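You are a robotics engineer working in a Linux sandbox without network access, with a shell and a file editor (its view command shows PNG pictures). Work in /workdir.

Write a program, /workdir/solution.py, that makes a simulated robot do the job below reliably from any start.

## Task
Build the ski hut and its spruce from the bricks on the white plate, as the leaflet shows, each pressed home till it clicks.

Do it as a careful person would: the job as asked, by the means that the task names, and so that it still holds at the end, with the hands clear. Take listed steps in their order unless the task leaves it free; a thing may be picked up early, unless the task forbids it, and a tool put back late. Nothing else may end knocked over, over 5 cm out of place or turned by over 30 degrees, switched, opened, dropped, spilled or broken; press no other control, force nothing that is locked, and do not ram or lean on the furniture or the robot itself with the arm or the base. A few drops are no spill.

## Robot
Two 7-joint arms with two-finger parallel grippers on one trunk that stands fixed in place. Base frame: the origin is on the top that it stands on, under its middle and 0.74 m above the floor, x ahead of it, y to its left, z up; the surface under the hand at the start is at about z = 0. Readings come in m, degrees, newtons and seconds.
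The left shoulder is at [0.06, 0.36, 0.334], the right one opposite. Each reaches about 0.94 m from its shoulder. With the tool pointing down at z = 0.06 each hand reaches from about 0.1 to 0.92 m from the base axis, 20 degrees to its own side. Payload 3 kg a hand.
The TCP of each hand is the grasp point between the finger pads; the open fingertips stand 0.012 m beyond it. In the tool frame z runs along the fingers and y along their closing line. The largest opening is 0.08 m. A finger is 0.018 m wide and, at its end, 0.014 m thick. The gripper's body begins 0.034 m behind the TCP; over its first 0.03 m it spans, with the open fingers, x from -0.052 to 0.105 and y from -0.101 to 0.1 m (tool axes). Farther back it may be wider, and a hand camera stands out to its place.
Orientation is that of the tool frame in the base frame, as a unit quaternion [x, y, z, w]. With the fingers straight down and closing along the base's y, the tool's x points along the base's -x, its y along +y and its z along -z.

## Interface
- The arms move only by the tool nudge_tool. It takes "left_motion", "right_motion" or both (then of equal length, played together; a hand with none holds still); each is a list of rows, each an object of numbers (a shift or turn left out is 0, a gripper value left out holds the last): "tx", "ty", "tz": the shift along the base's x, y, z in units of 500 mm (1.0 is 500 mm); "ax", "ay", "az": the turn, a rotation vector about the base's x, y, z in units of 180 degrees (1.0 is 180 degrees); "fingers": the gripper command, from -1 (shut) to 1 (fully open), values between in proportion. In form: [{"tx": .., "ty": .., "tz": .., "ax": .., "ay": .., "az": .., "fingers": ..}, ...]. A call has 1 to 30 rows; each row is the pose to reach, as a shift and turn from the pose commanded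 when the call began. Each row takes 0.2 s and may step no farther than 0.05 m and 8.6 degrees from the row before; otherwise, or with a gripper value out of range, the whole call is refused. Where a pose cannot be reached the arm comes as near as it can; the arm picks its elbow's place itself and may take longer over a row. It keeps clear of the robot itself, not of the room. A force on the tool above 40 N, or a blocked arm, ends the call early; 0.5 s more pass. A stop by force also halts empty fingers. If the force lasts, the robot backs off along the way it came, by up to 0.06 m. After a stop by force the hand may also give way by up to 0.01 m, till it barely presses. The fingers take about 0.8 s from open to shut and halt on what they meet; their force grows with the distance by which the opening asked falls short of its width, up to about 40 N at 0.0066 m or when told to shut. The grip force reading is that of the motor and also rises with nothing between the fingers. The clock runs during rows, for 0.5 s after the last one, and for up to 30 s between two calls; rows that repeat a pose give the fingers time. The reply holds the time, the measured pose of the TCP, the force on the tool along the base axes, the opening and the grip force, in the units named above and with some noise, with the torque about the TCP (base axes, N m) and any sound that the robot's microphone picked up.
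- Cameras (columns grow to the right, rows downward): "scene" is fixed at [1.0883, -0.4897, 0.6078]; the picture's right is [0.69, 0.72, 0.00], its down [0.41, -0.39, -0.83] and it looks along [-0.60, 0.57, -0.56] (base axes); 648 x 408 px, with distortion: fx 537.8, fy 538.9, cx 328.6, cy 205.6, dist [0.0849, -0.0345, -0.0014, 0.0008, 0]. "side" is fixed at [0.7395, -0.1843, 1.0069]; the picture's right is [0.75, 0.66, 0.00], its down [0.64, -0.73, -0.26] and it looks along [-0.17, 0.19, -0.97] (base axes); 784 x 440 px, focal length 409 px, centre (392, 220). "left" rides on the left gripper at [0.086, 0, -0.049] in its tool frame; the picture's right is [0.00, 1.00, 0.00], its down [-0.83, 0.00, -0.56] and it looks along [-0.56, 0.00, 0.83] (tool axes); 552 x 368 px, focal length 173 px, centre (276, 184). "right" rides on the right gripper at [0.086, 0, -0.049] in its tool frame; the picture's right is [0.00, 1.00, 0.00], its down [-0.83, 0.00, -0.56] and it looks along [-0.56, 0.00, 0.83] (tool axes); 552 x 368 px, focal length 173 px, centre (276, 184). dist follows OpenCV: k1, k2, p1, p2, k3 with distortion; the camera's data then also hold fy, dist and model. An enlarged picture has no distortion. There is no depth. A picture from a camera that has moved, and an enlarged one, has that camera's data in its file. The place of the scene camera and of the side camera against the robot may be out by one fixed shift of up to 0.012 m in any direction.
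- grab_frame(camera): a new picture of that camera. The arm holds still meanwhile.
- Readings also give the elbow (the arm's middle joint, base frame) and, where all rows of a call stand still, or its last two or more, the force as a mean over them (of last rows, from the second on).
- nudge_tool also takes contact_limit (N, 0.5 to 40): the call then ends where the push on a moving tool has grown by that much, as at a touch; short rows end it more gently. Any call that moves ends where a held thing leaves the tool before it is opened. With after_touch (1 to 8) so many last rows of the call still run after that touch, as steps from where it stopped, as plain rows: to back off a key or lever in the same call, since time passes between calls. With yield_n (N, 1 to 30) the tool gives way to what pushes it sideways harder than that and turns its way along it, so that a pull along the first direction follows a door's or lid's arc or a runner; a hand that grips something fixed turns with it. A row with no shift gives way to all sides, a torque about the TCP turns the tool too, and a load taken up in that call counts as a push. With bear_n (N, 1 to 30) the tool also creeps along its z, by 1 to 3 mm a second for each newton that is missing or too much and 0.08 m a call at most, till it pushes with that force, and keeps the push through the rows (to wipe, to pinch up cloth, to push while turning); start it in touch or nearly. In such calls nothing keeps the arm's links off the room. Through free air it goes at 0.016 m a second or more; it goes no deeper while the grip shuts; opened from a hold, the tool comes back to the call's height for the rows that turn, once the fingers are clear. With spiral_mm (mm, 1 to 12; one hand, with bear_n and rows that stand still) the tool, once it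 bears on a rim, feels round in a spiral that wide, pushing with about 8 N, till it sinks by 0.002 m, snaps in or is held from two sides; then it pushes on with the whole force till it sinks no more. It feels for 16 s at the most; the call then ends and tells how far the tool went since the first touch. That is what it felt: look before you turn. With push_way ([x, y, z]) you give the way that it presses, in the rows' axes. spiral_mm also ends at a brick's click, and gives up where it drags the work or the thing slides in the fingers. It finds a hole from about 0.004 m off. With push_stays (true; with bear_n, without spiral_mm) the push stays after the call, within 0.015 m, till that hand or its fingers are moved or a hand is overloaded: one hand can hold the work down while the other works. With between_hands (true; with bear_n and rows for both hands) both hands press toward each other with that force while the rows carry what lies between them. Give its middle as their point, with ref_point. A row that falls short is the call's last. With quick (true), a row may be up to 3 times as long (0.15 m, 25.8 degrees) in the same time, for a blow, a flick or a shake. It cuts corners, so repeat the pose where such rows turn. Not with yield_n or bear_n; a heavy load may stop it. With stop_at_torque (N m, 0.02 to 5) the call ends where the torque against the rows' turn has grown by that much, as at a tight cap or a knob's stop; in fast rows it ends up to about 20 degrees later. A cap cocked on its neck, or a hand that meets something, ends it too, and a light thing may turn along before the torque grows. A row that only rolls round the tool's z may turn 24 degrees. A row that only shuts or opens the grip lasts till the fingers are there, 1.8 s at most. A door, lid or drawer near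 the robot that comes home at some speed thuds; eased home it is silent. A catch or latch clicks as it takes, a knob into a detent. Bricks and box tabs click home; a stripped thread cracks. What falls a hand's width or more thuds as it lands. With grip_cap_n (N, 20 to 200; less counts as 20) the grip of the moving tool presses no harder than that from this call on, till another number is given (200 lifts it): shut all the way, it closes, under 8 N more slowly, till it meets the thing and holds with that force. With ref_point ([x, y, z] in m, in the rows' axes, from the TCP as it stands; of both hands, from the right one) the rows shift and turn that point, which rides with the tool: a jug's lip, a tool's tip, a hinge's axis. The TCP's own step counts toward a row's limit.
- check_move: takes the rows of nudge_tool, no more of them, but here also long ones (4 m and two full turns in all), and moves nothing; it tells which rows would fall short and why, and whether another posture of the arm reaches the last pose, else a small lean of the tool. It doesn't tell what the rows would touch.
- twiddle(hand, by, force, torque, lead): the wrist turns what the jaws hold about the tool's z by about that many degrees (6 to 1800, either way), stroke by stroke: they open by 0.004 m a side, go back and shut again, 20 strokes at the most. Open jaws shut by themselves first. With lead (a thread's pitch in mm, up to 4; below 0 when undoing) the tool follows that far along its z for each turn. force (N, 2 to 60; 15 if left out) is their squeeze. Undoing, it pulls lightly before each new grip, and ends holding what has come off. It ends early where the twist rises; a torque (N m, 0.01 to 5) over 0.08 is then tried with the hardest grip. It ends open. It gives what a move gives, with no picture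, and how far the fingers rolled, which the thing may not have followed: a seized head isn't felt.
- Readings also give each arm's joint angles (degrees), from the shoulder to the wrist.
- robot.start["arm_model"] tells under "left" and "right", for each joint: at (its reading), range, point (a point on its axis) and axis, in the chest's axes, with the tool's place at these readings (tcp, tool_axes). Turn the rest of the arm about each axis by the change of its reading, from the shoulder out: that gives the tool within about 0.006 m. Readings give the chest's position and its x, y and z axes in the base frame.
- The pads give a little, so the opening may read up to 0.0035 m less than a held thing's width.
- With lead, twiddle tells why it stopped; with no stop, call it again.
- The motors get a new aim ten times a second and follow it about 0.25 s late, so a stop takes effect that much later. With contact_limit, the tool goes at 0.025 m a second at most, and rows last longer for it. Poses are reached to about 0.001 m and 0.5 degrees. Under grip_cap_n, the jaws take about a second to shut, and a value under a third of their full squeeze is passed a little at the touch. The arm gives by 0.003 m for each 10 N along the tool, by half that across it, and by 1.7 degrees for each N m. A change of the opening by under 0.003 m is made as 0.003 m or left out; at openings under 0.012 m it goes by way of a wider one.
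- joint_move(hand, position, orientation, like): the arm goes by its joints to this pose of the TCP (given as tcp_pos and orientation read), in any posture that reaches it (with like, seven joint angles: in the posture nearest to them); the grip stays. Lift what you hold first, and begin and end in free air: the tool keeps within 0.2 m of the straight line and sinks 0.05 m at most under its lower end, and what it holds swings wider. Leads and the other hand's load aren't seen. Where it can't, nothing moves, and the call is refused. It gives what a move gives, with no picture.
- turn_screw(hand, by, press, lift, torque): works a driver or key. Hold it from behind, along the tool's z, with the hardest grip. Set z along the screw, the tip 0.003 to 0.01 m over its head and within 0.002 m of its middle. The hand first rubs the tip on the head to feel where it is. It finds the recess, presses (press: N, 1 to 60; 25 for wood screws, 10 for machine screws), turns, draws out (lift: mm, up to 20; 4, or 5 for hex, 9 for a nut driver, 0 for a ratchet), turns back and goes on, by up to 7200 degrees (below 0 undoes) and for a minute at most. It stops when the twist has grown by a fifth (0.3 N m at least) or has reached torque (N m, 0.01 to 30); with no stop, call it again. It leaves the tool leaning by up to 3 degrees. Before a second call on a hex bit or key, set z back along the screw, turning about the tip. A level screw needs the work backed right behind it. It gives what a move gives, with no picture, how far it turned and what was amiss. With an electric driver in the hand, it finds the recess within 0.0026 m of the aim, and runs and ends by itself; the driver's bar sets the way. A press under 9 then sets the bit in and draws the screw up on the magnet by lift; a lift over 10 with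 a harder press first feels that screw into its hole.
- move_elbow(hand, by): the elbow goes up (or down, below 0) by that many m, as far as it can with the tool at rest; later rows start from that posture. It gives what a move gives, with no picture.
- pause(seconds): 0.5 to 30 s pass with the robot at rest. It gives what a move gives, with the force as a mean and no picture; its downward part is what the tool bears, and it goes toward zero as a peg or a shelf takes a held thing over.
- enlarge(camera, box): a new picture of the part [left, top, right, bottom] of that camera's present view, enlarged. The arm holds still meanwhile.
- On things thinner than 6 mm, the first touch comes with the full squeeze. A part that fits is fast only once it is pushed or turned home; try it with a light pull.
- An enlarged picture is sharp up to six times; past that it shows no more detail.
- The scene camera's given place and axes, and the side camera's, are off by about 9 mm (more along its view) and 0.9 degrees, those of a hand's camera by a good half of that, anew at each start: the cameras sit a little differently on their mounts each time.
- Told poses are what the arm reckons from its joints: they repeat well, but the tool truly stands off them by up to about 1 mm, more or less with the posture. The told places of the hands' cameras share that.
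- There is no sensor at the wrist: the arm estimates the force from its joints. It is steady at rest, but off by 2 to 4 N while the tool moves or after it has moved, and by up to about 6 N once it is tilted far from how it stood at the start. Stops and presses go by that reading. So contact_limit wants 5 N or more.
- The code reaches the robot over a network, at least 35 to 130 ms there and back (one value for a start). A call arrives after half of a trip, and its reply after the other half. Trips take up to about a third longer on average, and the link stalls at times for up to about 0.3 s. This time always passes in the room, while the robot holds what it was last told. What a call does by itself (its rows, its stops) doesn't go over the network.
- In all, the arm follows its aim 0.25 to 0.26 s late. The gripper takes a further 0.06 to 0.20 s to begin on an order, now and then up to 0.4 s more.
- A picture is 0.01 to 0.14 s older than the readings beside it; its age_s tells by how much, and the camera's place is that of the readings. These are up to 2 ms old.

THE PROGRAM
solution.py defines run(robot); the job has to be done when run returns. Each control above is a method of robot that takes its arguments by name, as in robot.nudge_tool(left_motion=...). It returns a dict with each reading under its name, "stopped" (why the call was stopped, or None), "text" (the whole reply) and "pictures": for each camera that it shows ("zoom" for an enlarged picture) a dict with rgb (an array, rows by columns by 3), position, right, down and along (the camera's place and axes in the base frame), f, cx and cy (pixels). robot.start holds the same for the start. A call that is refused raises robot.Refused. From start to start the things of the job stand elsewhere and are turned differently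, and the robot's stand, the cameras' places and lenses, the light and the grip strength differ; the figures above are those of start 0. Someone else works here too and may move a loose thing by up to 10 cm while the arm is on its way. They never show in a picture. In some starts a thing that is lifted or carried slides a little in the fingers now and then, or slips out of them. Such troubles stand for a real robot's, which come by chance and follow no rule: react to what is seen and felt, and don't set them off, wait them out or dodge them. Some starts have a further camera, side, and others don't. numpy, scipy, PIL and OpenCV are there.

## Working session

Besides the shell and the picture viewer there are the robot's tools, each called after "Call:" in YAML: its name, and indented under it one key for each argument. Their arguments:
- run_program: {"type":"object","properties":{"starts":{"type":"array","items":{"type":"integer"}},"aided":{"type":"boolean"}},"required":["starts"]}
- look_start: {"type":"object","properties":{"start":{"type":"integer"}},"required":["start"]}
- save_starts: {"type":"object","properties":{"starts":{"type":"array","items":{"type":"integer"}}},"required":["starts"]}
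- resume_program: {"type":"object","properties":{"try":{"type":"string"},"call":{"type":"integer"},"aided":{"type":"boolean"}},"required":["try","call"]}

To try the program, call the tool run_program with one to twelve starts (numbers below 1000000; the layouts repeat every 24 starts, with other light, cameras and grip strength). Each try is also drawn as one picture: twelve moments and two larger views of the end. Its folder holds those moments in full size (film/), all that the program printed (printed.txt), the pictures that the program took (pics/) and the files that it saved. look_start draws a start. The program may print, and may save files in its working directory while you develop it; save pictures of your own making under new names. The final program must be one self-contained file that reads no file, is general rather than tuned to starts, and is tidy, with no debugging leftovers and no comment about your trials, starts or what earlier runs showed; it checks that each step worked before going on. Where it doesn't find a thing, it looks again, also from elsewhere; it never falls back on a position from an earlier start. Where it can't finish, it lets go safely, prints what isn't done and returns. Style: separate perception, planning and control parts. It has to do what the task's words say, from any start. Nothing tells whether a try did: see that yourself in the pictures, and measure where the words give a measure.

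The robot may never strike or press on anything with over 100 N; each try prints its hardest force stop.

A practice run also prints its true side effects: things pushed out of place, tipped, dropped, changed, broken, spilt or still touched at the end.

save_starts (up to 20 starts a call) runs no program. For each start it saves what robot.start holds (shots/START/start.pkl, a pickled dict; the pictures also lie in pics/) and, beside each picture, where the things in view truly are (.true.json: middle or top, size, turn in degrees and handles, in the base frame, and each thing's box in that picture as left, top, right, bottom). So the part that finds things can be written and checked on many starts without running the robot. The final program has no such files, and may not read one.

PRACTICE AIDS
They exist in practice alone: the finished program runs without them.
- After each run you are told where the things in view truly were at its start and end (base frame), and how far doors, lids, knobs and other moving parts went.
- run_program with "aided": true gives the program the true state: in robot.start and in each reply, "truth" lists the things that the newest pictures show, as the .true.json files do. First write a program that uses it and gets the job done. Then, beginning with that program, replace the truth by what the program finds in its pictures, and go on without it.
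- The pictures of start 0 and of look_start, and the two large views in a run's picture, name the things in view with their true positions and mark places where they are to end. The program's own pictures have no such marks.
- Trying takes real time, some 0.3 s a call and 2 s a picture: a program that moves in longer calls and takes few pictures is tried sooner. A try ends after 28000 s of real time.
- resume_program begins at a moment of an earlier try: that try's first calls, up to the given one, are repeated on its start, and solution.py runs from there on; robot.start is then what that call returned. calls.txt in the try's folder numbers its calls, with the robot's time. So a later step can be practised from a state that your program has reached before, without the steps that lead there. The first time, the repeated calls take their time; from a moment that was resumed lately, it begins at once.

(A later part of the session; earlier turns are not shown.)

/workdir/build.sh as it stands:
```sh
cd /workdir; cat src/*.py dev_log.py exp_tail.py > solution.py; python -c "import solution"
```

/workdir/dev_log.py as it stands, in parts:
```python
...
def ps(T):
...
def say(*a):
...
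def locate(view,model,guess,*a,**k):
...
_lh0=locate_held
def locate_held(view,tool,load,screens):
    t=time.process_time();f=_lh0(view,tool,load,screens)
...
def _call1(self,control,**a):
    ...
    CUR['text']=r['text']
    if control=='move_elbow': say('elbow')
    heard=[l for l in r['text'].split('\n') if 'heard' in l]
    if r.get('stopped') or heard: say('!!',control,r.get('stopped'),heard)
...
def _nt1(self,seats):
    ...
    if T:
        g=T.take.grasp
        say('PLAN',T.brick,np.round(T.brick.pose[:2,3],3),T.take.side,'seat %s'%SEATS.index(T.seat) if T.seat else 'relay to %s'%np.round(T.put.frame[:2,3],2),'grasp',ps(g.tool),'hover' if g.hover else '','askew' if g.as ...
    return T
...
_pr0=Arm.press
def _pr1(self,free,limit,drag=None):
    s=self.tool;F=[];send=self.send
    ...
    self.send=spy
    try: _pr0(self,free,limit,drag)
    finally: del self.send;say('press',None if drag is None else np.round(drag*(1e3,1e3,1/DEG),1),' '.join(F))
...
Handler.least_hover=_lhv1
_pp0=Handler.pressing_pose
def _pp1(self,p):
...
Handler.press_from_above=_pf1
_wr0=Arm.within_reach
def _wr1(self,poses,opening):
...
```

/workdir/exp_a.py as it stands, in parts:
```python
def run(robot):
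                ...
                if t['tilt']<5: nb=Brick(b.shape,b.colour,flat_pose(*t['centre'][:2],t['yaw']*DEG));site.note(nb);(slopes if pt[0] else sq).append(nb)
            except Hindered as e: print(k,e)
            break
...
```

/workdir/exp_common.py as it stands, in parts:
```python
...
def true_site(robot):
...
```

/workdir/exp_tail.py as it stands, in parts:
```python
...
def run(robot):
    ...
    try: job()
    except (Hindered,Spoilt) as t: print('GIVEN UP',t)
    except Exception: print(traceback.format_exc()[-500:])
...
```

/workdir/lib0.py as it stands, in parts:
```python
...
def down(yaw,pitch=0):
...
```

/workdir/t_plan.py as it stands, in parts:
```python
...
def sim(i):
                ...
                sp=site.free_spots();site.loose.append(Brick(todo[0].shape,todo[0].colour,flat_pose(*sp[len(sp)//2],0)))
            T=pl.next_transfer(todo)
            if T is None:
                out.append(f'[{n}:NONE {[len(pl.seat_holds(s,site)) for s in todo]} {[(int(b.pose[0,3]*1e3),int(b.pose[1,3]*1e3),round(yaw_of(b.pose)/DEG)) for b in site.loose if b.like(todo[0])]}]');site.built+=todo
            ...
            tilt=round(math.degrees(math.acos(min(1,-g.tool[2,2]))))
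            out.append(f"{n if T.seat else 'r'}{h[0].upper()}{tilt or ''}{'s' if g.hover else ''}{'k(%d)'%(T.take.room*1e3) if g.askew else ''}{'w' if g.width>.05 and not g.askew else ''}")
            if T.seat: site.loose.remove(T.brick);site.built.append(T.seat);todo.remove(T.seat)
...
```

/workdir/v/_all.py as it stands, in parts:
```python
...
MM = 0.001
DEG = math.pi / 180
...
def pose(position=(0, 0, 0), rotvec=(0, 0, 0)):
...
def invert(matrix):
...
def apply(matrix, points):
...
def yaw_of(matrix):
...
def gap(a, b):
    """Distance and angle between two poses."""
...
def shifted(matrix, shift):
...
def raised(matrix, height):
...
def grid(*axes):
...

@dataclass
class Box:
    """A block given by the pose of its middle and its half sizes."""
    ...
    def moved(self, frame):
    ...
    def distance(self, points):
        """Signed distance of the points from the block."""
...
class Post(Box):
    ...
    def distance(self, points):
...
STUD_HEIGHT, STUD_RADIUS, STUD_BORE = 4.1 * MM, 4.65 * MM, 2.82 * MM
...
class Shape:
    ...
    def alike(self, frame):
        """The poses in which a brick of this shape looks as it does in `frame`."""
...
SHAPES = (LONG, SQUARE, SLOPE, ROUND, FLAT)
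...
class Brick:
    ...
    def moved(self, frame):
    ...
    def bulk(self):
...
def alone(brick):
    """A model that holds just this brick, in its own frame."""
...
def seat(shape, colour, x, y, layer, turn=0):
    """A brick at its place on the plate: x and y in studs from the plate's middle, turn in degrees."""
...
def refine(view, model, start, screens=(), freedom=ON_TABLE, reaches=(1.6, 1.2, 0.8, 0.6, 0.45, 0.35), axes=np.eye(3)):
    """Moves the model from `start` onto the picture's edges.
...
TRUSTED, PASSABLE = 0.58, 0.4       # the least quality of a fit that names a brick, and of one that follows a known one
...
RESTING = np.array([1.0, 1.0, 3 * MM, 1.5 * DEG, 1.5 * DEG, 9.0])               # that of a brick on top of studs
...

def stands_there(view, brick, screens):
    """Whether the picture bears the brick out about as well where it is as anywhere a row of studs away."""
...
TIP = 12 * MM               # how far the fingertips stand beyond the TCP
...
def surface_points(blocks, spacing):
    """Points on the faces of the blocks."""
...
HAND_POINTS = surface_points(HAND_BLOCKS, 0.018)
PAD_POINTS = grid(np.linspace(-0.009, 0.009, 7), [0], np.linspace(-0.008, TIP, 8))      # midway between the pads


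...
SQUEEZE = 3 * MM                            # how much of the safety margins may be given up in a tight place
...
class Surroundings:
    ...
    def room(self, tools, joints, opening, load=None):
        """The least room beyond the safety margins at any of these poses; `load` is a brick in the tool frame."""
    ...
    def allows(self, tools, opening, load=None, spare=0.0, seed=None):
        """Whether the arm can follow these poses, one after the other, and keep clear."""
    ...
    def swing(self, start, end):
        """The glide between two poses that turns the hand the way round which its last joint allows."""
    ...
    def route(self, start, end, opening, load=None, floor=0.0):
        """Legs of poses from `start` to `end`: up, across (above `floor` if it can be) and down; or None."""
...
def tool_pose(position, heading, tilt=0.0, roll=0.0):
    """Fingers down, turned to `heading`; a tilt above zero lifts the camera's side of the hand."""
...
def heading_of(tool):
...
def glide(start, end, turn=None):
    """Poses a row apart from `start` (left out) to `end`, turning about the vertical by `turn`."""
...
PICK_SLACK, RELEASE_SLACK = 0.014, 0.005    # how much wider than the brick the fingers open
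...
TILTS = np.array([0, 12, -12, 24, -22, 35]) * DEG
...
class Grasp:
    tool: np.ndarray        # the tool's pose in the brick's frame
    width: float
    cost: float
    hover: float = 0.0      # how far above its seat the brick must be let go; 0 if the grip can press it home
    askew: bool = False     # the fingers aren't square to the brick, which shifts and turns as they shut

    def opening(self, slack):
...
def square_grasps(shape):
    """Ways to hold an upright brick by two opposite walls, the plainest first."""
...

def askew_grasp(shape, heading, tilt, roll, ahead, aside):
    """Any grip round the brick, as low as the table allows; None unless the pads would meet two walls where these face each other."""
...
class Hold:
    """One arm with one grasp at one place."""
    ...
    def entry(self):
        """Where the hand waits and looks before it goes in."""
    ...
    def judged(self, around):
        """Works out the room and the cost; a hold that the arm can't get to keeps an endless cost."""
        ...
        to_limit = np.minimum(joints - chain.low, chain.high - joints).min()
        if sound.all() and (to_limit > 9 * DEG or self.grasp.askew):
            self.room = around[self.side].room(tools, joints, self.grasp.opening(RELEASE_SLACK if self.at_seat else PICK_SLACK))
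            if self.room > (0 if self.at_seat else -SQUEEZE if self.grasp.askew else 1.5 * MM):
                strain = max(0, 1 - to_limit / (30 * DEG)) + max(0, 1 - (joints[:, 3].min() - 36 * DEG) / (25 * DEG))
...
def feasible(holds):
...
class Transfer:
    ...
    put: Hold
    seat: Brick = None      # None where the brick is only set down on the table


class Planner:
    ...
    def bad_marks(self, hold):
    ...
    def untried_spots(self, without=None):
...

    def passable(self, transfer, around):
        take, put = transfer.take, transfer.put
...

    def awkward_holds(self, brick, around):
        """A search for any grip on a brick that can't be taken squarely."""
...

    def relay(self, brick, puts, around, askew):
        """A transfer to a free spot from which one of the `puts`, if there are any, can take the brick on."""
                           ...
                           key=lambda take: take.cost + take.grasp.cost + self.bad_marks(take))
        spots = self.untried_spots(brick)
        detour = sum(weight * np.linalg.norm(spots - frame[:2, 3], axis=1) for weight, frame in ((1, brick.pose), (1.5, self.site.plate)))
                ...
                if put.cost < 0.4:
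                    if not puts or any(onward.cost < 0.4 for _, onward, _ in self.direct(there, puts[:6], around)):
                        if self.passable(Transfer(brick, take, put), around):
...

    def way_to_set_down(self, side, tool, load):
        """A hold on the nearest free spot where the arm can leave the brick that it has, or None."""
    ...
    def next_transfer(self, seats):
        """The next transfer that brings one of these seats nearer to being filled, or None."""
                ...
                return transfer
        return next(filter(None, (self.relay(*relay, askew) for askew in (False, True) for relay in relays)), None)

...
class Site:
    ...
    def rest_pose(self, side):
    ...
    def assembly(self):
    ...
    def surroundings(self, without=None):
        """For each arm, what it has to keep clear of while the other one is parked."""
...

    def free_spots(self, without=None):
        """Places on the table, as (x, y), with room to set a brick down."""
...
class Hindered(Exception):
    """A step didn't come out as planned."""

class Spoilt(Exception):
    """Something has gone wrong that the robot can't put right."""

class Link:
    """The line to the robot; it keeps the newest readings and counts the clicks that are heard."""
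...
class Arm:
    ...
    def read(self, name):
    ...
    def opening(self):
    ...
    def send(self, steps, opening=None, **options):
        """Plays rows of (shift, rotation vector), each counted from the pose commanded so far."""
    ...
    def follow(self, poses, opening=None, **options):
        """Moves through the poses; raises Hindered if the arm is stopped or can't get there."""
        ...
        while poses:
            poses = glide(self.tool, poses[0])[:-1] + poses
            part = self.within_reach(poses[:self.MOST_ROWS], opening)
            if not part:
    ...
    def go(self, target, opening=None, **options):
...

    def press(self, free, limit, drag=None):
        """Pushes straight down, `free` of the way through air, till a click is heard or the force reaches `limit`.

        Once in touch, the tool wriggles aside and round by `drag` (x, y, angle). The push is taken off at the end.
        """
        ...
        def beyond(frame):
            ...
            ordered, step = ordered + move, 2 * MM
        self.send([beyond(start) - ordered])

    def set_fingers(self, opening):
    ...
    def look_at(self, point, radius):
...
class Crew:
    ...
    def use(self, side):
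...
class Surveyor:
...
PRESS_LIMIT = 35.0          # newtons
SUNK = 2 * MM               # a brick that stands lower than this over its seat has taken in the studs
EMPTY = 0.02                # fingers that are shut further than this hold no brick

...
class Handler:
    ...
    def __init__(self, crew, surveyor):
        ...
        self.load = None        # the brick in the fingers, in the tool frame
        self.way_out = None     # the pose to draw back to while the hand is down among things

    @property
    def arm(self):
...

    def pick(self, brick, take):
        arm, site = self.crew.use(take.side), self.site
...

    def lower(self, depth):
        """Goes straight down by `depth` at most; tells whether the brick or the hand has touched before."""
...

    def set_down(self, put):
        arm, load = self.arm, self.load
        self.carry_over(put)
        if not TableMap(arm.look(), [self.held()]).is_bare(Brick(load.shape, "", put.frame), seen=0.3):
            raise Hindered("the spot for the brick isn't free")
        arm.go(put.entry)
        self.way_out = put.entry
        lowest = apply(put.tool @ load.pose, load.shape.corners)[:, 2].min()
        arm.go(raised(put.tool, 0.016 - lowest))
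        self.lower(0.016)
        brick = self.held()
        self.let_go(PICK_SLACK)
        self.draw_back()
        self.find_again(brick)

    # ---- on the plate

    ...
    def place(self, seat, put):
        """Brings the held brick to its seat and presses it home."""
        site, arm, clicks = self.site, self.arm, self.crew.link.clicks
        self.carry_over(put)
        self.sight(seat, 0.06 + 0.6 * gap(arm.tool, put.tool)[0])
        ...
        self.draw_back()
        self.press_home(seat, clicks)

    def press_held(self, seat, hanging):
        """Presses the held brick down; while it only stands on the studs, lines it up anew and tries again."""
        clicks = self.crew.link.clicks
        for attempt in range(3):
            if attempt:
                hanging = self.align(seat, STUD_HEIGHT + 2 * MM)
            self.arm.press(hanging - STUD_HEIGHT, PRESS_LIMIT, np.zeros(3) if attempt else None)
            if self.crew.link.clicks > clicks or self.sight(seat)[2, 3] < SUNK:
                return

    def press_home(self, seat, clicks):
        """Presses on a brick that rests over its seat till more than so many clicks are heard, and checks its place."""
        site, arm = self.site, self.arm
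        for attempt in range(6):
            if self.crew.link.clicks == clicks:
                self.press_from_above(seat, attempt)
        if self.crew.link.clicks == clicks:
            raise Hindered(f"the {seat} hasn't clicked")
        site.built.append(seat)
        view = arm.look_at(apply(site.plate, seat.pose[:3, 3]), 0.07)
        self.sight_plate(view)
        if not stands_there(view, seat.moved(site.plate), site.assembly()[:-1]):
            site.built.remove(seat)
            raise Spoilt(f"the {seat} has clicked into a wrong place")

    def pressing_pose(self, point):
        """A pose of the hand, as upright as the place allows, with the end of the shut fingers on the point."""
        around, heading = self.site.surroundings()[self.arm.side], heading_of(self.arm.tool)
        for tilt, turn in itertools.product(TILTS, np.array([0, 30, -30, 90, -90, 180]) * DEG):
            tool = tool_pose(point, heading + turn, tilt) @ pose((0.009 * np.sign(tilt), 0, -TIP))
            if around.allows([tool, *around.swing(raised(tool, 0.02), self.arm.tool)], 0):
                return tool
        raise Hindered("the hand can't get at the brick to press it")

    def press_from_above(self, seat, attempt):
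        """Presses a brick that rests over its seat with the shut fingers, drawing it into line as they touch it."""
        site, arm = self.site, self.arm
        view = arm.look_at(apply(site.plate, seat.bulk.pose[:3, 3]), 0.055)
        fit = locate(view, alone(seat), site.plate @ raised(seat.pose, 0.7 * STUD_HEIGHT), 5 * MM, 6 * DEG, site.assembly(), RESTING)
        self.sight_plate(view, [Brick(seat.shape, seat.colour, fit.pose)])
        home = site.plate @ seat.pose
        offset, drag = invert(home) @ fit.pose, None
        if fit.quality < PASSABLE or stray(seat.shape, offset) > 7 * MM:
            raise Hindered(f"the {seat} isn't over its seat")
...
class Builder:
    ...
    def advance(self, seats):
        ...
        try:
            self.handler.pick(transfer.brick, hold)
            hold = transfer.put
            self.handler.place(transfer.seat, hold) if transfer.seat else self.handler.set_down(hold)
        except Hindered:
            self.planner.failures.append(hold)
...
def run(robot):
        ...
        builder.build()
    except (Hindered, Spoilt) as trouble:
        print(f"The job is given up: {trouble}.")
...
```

```bash
cd /workdir && cp -r src v/src_020
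cat > ed.py <<'E'
import re
def sub(f,a,b,n=1):
    f=f if '.' in f else next(g for g in __import__('glob').glob('/workdir/src/'+f+'*'))
    s=open(f).read();assert a in s,(f,a);open(f,'w').write(s.replace(a,b,n))
def between(f,a,b,new):
    f=f if '.' in f else next(g for g in __import__('glob').glob('/workdir/src/'+f+'*'))
    s=open(f).read();i=s.index(a);j=s.index(b,i) if b else len(s);open(f,'w').write(s[:i]+new+s[j:])
E
python - <<'E'
from ed import *
# ---- planner
sub('e_','''    askew: bool = False     # the fingers aren't square to the brick, which shifts and turns as they shut
''','')
sub('e_','''    width: float
    cost: float
''','''    width: float            # 0 where the shut fingers only bear on top of the brick
    cost: float
''')
between('e_','def askew_grasp','@dataclass\nclass Hold','''def touching_pose(point, heading, tilt):
    """The tool's pose with the lowest part of the shut fingers on the point."""
    return tool_pose(point, heading, tilt) @ pose((0.009 * np.sign(tilt), 0, -TIP))


def touches(brick, off_centre):
    """Ways to bear on a brick from above, on the middle of its top or toward its rim."""
    points = apply(brick.pose, np.vstack([brick.shape.corners, brick.shape.crown]))
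    top = points[points[:, 2] > points[:, 2].max() - 1.5 * MM]
    for heading, tilt in itertools.product(np.arange(0, 360, 15) * DEG, np.array([0, 25, -25, 42, 55]) * DEG):
        toward_hand = np.sign(tilt) * np.array([math.cos(heading), math.sin(heading), 0])
        point = top.mean(0) + off_centre * (top[(top @ toward_hand).argmax()] - top.mean(0)) * (tilt != 0)
        yield Grasp(invert(brick.pose) @ touching_pose(point, heading, tilt), 0, 0.01 * abs(tilt) / DEG)


GRASPS = {shape: square_grasps(shape) for shape in SHAPES}


''')
sub('e_','if sound.all() and (to_limit > 9 * DEG or self.grasp.askew):','if sound.all() and to_limit > 8 * DEG:')
sub('e_','''            if self.room > (0 if self.at_seat else -SQUEEZE if self.grasp.askew else 1.5 * MM):''','''            if self.room > (0 if self.at_seat or not self.grasp.width else 1.5 * MM):''')
sub('e_','''    seat: Brick = None      # None where the brick is only set down on the table
''','''    seat: Brick = None      # None where the brick only comes to another place on the table
''')
between('e_','    def awkward_holds','        spots = self.untried_spots(brick)','''    def relay(self, brick, puts, around):
        """A transfer to a free spot from which one of the `puts` can take the brick on."""
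        takes = feasible(Hold(side, grasp, brick.pose).judged(around)
                         for side in around for grasp in GRASPS[brick.shape] if not grasp.hover)
        takes = sorted((take for take in takes if self.bad_marks(take) < 2),
                       key=lambda take: take.cost + take.grasp.cost + self.bad_marks(take))
''')
sub('e_','if not puts or any(onward','if any(onward')
sub('e_','''    def way_to_set_down''','''    def slide(self, brick, _, around):
        """A transfer that draws a brick which can't be gripped over the table, to where there is more room."""
        ends = self.site.slide_ends(brick)
        for off_centre in (0, 0.6):
            takes = feasible(Hold(side, touch, brick.pose).judged(around) for touch in touches(brick, off_centre) for side in around)
            takes = sorted(takes, key=lambda take: take.cost + take.grasp.cost + self.bad_marks(take))
            takes = (take for take in takes if self.approachable(take, around))
            takes = list(itertools.islice(takes, 6))
            for end, take in itertools.product(ends[:40], takes):
                put = Hold(take.side, take.grasp, end).judged(around)
                if put.cost < math.inf and around[take.side].allows(glide(take.tool, put.tool), 0):
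                    return Transfer(brick, take, put)
        return None

    def way_to_set_down''')
between('e_','    def passable','    def relay','''    def approachable(self, take, around):
        return around[take.side].route(self.site.rest_pose(take.side), take.entry, take.grasp.opening(PICK_SLACK)) is not None

    def passable(self, transfer, around):
        take, put = transfer.take, transfer.put
        load = transfer.brick.moved(invert(take.tool))
        return around[take.side].route(take.entry, put.entry, take.grasp.width, load) is not None and self.approachable(take, around)

''')
sub('e_','''(self.relay(*relay, askew) for askew in (False, True) for relay in relays)''','''(means(*relay) for means in (self.relay, self.slide) for relay in relays)''')
sub('d_','''PAD_POINTS = grid(np.linspace(-0.009, 0.009, 7), [0], np.linspace(-0.008, TIP, 8))      # midway between the pads
''','')
between('f_','    def free_spots',None,'''    def on_ground(self, spots):
        """Which of the points lie where the table is known to be."""
        hull = cv2.convexHull(np.float32(self.ground))
        return np.array([cv2.pointPolygonTest(hull, (float(x), float(y)), True) > -1 * MM for x, y, _ in spots], bool)

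    def clearance(self, points, without=None):
        """How far the points are from the nearest brick, and from the nearest big block."""
        bricks = [brick.bulk for brick in self.assembly() + self.loose if brick is not without]
        return [np.min([block.distance(points) for block in blocks], 0) for blocks in (bricks, self.fixtures + self.furniture)]

    def free_spots(self, without=None):
        """Places on the table, as (x, y), with room to set a brick down."""
        spots = grid(*[np.arange(low, high, 0.03) for low, high in zip(np.min(self.ground, 0), np.max(self.ground, 0))], [0.01])
        return spots[self.on_ground(spots) & (np.minimum(*self.clearance(spots, without)) > 0.055), :2]

    def slide_ends(self, brick):
        """The poses to which a brick can be slid in a straight line, the handiest first."""
        skin, ends = surface_points([brick.bulk], 0.011), []
        least = min(4 * MM, np.min(self.clearance(skin, brick)) - 0.5 * MM)
        for angle in np.arange(0, 360, 15) * DEG:
            shifts = np.outer(np.arange(1, 19) * 0.01, (math.cos(angle), math.sin(angle), 0))
            spots = brick.bulk.pose[:3, 3] + shifts
            free = self.on_ground(spots) & (np.min(self.clearance(skin + shifts[:, None], brick), (0, 2)) > least)
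            to_bricks, to_blocks = self.clearance(spots, brick)
            stretch = np.min([np.linalg.norm((spots - chain.shoulder)[:, :2], axis=1) for chain in self.chains.values()], 0)
            costs = np.maximum([(0.055 - to_bricks) / 0.03, (0.15 - to_blocks) / 0.07, (stretch - 0.7) / 0.08], 0).sum(0)
            ends += [(cost + 2 * np.linalg.norm(shift), shifted(brick.pose, shift))
                     for cost, shift, ok in zip(costs, shifts, np.cumprod(free)) if ok][2::2]
        return [end for _, end in sorted(ends, key=lambda entry: entry[0])]


''')
# ---- arm
between('g_','class Spoilt','class Link','')
sub('g_','def press(self, free, limit, drag=None):','def press(self, free, limit, drag=None, ease=True):')
sub('g_','The push is taken off at the end.','With `ease` the push is taken off at the end.')
sub('g_','''        self.send([beyond(start) - ordered])''','''        if ease:
            self.send([beyond(start) - ordered])''')
between('c3','def stands_there','def locate_held','')
sub('j_','except (Hindered, Spoilt) as','except Hindered as')
sub('exp_tail.py','(Hindered,Spoilt)','Hindered')
# ---- handler
sub('i_','''SUNK = 2 * MM               # a brick that stands lower than this over its seat has taken in the studs
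''','''SLIDE_FORCE = 6.0           # newtons
SUNK, HOME = 2 * MM, 1.4 * MM       # how high over its seat a brick may be seen that has taken in the studs, and one that is down
''')
sub('i_','''        self.way_out = None     # the pose to draw back to while the hand is down among things
''','''        self.way_out = None     # the pose to draw back to while the hand is down among things
        self.clicked = set()    # the seats at which a click was heard
''')
between('i_','    def pick(self','    def lower(self','''    def reach_for(self, brick, take):
        """Brings the hand half way down to the brick, making sure on the way that it lies as planned."""
        arm, site = self.crew.use(take.side), self.site
        self.crew.travel(arm, take.entry, take.grasp.opening(PICK_SLACK))
        self.surveyor.scan(arm, near=brick.pose[:3, 3])
        brick = self.find_again(brick)
        frame = min(brick.shape.alike(brick.pose), key=lambda frame: gap(frame, take.frame)[1])
        if np.any(np.greater(gap(frame, take.frame), (0.012, 12 * DEG))):
            raise Hindered(f"the {brick} has been moved")
        take.frame = frame
        if take.judged(site.surroundings(without=brick)).room < -SQUEEZE:
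            raise Hindered(f"there is no room round the {brick}")
        self.way_out = take.entry
        arm.go(shifted(take.tool, 0.55 * (take.entry - take.tool)[:3, 3]))
        fit = refine(arm.look_at(brick.bulk.pose[:3, 3], 0.05), alone(brick), take.frame, site.assembly())
        site.loose.remove(brick)
        if fit.quality < PASSABLE or gap(fit.pose, take.frame)[0] > 2.5 * MM:
            raise Hindered(f"the {brick} has been moved")

    def pick(self, brick, take):
        self.reach_for(brick, take)
        arm = self.arm
        arm.go(take.tool, contact_limit=9)
        arm.set_fingers(0)
        if arm.opening < EMPTY:
            raise Hindered(f"the fingers have missed the {brick}")
        self.load = Brick(brick.shape, brick.colour, invert(arm.tool) @ take.frame)
        self.load.pose[1, 3] = 0
        self.draw_back()

    def slide(self, brick, take, put):
        """Draws a brick over the table under the ends of the shut fingers."""
        self.reach_for(brick, take)
        arm, shift = self.arm, (put.frame - take.frame)[:3, 3] * (1, 1, 0)
        arm.set_fingers(0)
        arm.go(raised(take.tool, 3 * MM), contact_limit=9)
        arm.press(3 * MM, SLIDE_FORCE, ease=False)
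        start, rows, self.way_out = arm.tool, math.ceil(np.linalg.norm(shift) / (8 * MM)), None
        try:
            arm.follow([shifted(start, shift * (k + 1) / rows) for k in range(rows)])
        finally:
            arm.send([((0, 0, 0.015), (0, 0, 0))], PICK_SLACK)
        arm.go(put.entry)
        self.find_again(Brick(brick.shape, brick.colour, shifted(take.frame, shift)))

''')
between('i_','    def set_down','    # ---- on the plate','''    def set_down(self, put):
        """Leaves the held brick on the table; the hand feels its way down in case something has come to lie there."""
        arm = self.arm
        self.carry_over(put)
        self.way_out = arm.tool
        arm.follow([put.entry, raised(put.tool, 0.012)], contact_limit=9)
        self.lower(0.012)
        brick, self.way_out = self.held(), put.entry
        self.let_go(PICK_SLACK)
        self.draw_back()
        self.find_again(brick)

''')
sub('i_','''        site, arm, clicks = self.site, self.arm, self.crew.link.clicks
        self.carry_over(put)''','''        arm = self.arm
        self.clicked.discard(seat)
        self.carry_over(put)''')
sub('i_','''        self.press_home(seat, clicks)
''','''        self.press_home(seat)

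    def press(self, seat, free, drag):
        clicks = self.crew.link.clicks
        self.arm.press(free, PRESS_LIMIT, drag)
        if self.crew.link.clicks > clicks:
            self.clicked.add(seat)
''')
between('i_','''        clicks = self.crew.link.clicks
        for attempt in range(3):''',None,'''        for attempt in range(3):
            if attempt:
                hanging = self.align(seat, STUD_HEIGHT + 2 * MM)
            self.press(seat, hanging - STUD_HEIGHT, np.zeros(3) if attempt else None)
            if seat in self.clicked or self.sight(seat)[2, 3] < SUNK:
                return

    def sight_resting(self, seat):
        """Measures a brick that was let go over its seat; gives its pose in the seat's frame."""
        site = self.site
        view = self.arm.look_at(apply(site.plate, seat.bulk.pose[:3, 3]), 0.06)
        guess = site.plate @ raised(seat.pose, 0.8 * STUD_HEIGHT)
        fit = locate(view, alone(seat), guess, 5 * MM, 6 * DEG, site.assembly(), RESTING, depths=(0, STUD_HEIGHT))
        self.sight_plate(view, [Brick(seat.shape, seat.colour, fit.pose)])
        offset = invert(site.plate @ seat.pose) @ fit.pose
        if fit.quality < PASSABLE or stray(seat.shape, offset) > 7 * MM:
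            raise Hindered(f"the {seat} isn't over its seat")
        return offset

    def press_home(self, seat):
        """Presses on a brick that rests over its seat till it has clicked and is seen to be down."""
        for attempt in range(7):
            offset = self.sight_resting(seat)
            if seat in self.clicked and offset[2, 3] < HOME:
                self.site.built.append(seat)
                return
            self.press_from_above(seat, offset, attempt)
        raise Hindered(f"the {seat} hasn't clicked home")

    def pressing_pose(self, point):
        """A pose of the hand, as upright as the place allows, with the end of the shut fingers on the point."""
        around, heading = self.site.surroundings()[self.arm.side], heading_of(self.arm.tool)
        for tilt, turn in itertools.product(TILTS, np.array([0, 30, -30, 90, -90, 180]) * DEG):
            tool = touching_pose(point, heading + turn, tilt)
            if around.allows([tool, *around.swing(raised(tool, 0.02), self.arm.tool)], 0):
                return tool
        raise Hindered("the hand can't get at the brick to press it")

    def press_from_above(self, seat, offset, attempt):
        """Presses on the brick with the shut fingers, drawing it into line as they touch it."""
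        site, arm, drag = self.site, self.arm, None
        home, spot = site.plate @ seat.pose, seat.shape.studs.mean(0)
        if attempt or stray(seat.shape, offset) > 0.8 * MM:
            drag = np.append((1.3 + 0.3 * attempt) * (apply(home, spot) - apply(home @ offset, spot))[:2], -yaw_of(offset))
        tool = self.pressing_pose(apply(home @ offset, spot) + (0, 0, STUD_HEIGHT + 2 * MM))
        arm.follow(site.surroundings()[arm.side].swing(arm.tool, raised(tool, 0.014)), 0)
        arm.set_fingers(0)
        self.way_out = raised(tool, 0.025)
        arm.go(tool)
        self.press(seat, 2 * MM, drag)
        self.draw_back()
        arm.set_fingers(0.04)


''')
sub('j_','''            self.handler.pick(transfer.brick, hold)
            hold = transfer.put
            self.handler.place(transfer.seat, hold) if transfer.seat else self.handler.set_down(hold)
''','''            if hold.grasp.width:
                self.handler.pick(transfer.brick, hold)
                hold = transfer.put
                self.handler.place(transfer.seat, hold) if transfer.seat else self.handler.set_down(hold)
            else:
                self.handler.slide(transfer.brick, hold, transfer.put)
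''')
sub('g_','''            poses = glide(self.tool, poses[0])[:-1] + poses
''','''            poses = [p for a, b in zip([self.tool, *poses], poses) for p in glide(a, b)] or poses[-1:]
''')
f='dev_log.py'
sub(f,"'askew' if g.askew else ''","'' if g.width else 'SLIDE'")
sub(f,'def _pr1(self,free,limit,drag=None):','def _pr1(self,free,limit,drag=None,**k):')
sub(f,'try: _pr0(self,free,limit,drag)','try: _pr0(self,free,limit,drag,**k)')
between(f,'_pp0=Handler','_wr0=Arm','''_sr0=Handler.sight_resting
def _sr1(self,seat):
    o=_sr0(self,seat);say('rests',seat,ps(o));return o
Handler.sight_resting=_sr1
''')
sub(f,"    if control=='move_elbow': say('elbow')\n","")
sub('t_plan.py',"""{'k(%d)'%(T.take.room*1e3) if g.askew else ''}{'w' if g.width>.05 and not g.askew else ''}""","""{'D(%d,%d)'%(T.take.room*1e3,gap(T.take.frame,T.put.frame)[0]*1e3) if not g.width else ''}{'w' if g.width>.05 else ''}""")
sub('t_plan.py','            T=pl.next_transfer(todo)\n','            T=pl.next_transfer(todo) if len(out)<40 else None\n')
E
sh build.sh && (python t_plan.py 15 4 1 3 9 0 2 5 6 7 8 10 > v/p1.txt 2>&1 & python t_plan.py 20 12 11 13 14 16 17 18 19 21 22 23 > v/p2.txt 2>&1 & sleep 420; cat v/p1.txt v/p2.txt)
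```

```text
15 [25 25] 2R 3R 3Ls 4L 4Rw 5R 5R 6Rs 6Ls 7L 7R24 8R12 9Lw 10L [10:NONE [23] [(179, 314, 25)]] 11L 11
4 [25 25] 2R 3R rL12 3Ls 4L 4Rw 5R 5L 6Ls rL42D(21,90) rL12 6Ls 7L 7R22 8L22 9Lw 10L35 rL55D(9,109) 10R 11L 12
1 [25 25] 2R 3R 3Ls 4L12 rL42D(23,109) 4Lw 5L 5R 6Rs 6Ls 7L 7L 8L12 9R12w 10R 10R12 11L 11
3 [25 25] 2R 3R rL12 3Ls 4L 4L12w 5L 5L 6Ls 6Ls 7L 7L35 8R12 rL55D(1,170) 9L12w 10L 10R 11R 13
9 [25 25] 2R 3R 3Rs 4R12w 4R22w 5R 5R 6Ls rR25D(26,69) 6Rs 7R 7R 8R12 9R12w 10R 10R12 11R 13
0 [25 25] 2L 3L 3Ls 4L 4R12w 5R 5R rL24 6Ls rL35 6Ls 7L 7R 8R12 9Rw 10L 10R12 11L 11
2 [25 25] 2R 3R 3Rs 4L rR25D(8,29) rR25D(13,90) 4Rw 5L 5L 6Ls rL12 6Ls 7L 7R 8R12 9R12w 10R 10R35 11L 14
5 [25 25] 2R 3R 3Ls 4L 4L12w 5L 5R 6Rs rLD(19,129) 6Ls 7L 7L35 8L12 9L22w 10R [10:NONE [17] [(213, 281, 50)]] 11R 13
6 [25 25] 2R 3R 3Rs 4Rw rL12 4Lw 5R 5L rL24 6Rs rLD(32,89) 6Rs 7L 7L 8L12 9L24w 10L rL42D(125,30) rL42D(125,29) rL42D(125,30) rL42D(131,29) rL42D(149,29) rL42D(137,29) rL42D(122,30) rL55D(114,30) rL42D(114,30) rL42D(122,30) rL55D(114,30) rL42D(114,30) rL42D(122,30) rL55D(114,30) rL42D(114,30) rL42D(122,30) rL55D(114,30) rL42D(114,30) rL42D(122,30) rL55D(114,30) rL42D(114,30) rL42D(122,30) rL55D(114,30) [10:NONE [17] [(265, 533, -43)]] [11:NONE [36] [(270, 30, 0)]] 22
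7 [25 25] 2R 3R 3Rs 4R 4Lw 5L 5L 6Ls rR35 6Rs 7R 7R22 8R12 9Rw 10R 10R 11L 10
8 [25 25] 2R 3R 3Rs 4R 4L35w 5L 5L 6Rs 6Rs 7R 7L12 8R12 9Rw 10R 10R24 11R 10
10 [25 25] 2R 3L rL42D(8,49) rLD(14,89) rL24 3Rs 4R 4R12w 5R 5R rLD(13,30) rLD(15,30) rL12 6Ls rRD(11,130) 6Rs 7R 7L 8L12 9Rw 10R 10L 11L 15
20 [25 25] 2R12 3R rL12 3Ls 4R35 [4:NONE [16] [(55, -236, -26)]] 5R12 5L35 rR24 6Rs rL25D(14,30) rL25D(33,29) rL12 6Ls 7L 7L24 8L12 9L24w 10R 10R24 11R 16
12 [25 25] 2R 3R 3Rs 4R 4Rw 5R 5R 6Rs [6:NONE [3] [(192, 303, -121)]] 7R 7R 8L12 9Lw 10L rLD(14,90) 10L 11L 12
11 [322  28] 2R 3Rs 3Rs 4R rL24 4Rw 5R 5R 6Rs 6Rs 7R 7L 8R12 9L35w 10L 10L 11L 11
13 [25 25] 2R 3R rR12 3Rs 4R 4Rw 5R 5L 6Ls rL24 6Ls 7L 7L 8L12 9Lw 10L 10R 11L 11
14 [28 25] 2R 3L rL12 3Ls 4L 4Rw 5R 5R 6Ls 6Ls 7L 7L12 8L24 9Lw 10R 10R22 11R 11
16 [25 27] 2R 3R 3Rs 4R rLD(25,130) rL12 4L12w 5L 5L rR12 6Rs rR12 6Rs 7R12 7L35 8L12 9R24w 10R 10R 11R 13
17 [25 25] 2R 3R 3Rs 4R 4R12w 5R 5L 6Ls rR25D(18,170) 6Rs 7R 7R 8R12 9Rw 10R rR25D(21,49) rL35 10R 11L 12
18 [25 25] 2R 3R 3Rs 4R 4R35w 5L 5L rL35 6Ls rRD(12,90) 6Rs 7R 7R 8R12 9Lw 10L 10R 11R 11
19 [25 25] 2R 3R12 rR35 3Rs 4R12 4Rw 5R 5R 6Ls rL55D(9,109) 6Rs 7L22 rLD(14,90) 7L24 8L12 9Lw 10L 10L 11L 12
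21 [29 26] 2L 3L rL35 3Ls 4L 4Lw 5L 5L 6Ls rL24 6Ls 7L 7L22 8R12 9Lw 10R12 rR22 10L12 11L 6
22 [26 28] 2R 3R rR35 3Rs 4Rw rR12 4Rw 5R 5R 6Rs 6Ls 7L 7R 8L24 9L12w 10L 10R 11R 11
23 [25 25] 2R 3R 3Ls 4L 4Lw 5L 5L 6Rs rR35 6Rs 7R rR42D(205,150) 7R 8R12 9L12w 10L rL25D(14,50) 10L 11R 12
```

```bash
cd /workdir && ls && wc -l src/*.py
```

```text
build.sh
dev.py
dev_log.py
dv.py
ed.py
exp_a.py
exp_common.py
exp_tail.py
geo.py
lib0.py
mont.py
nt.sh
pics
resume.py
runs
shots
solution.py
src
start0
t_blob.py
t_cal.py
t_chk.py
t_chk2.py
t_chk3.py
t_chk4.py
t_dbg.py
t_dims.py
t_hard.py
t_hard2.py
t_miss.py
t_ov.py
t_plan.py
t_room.py
t_tilt.py
t_truth.py
tr.py
v
   126 src/a_head.py
   170 src/b_parts.py
   268 src/c1_view.py
   124 src/c2_room.py
   206 src/c3_bricks.py
   142 src/d_kin.py
   364 src/e_plan.py
    95 src/f_site.py
   155 src/g_arm.py
   212 src/h_job.py
   266 src/i_build.py
   108 src/j_run.py
  2236 total
```

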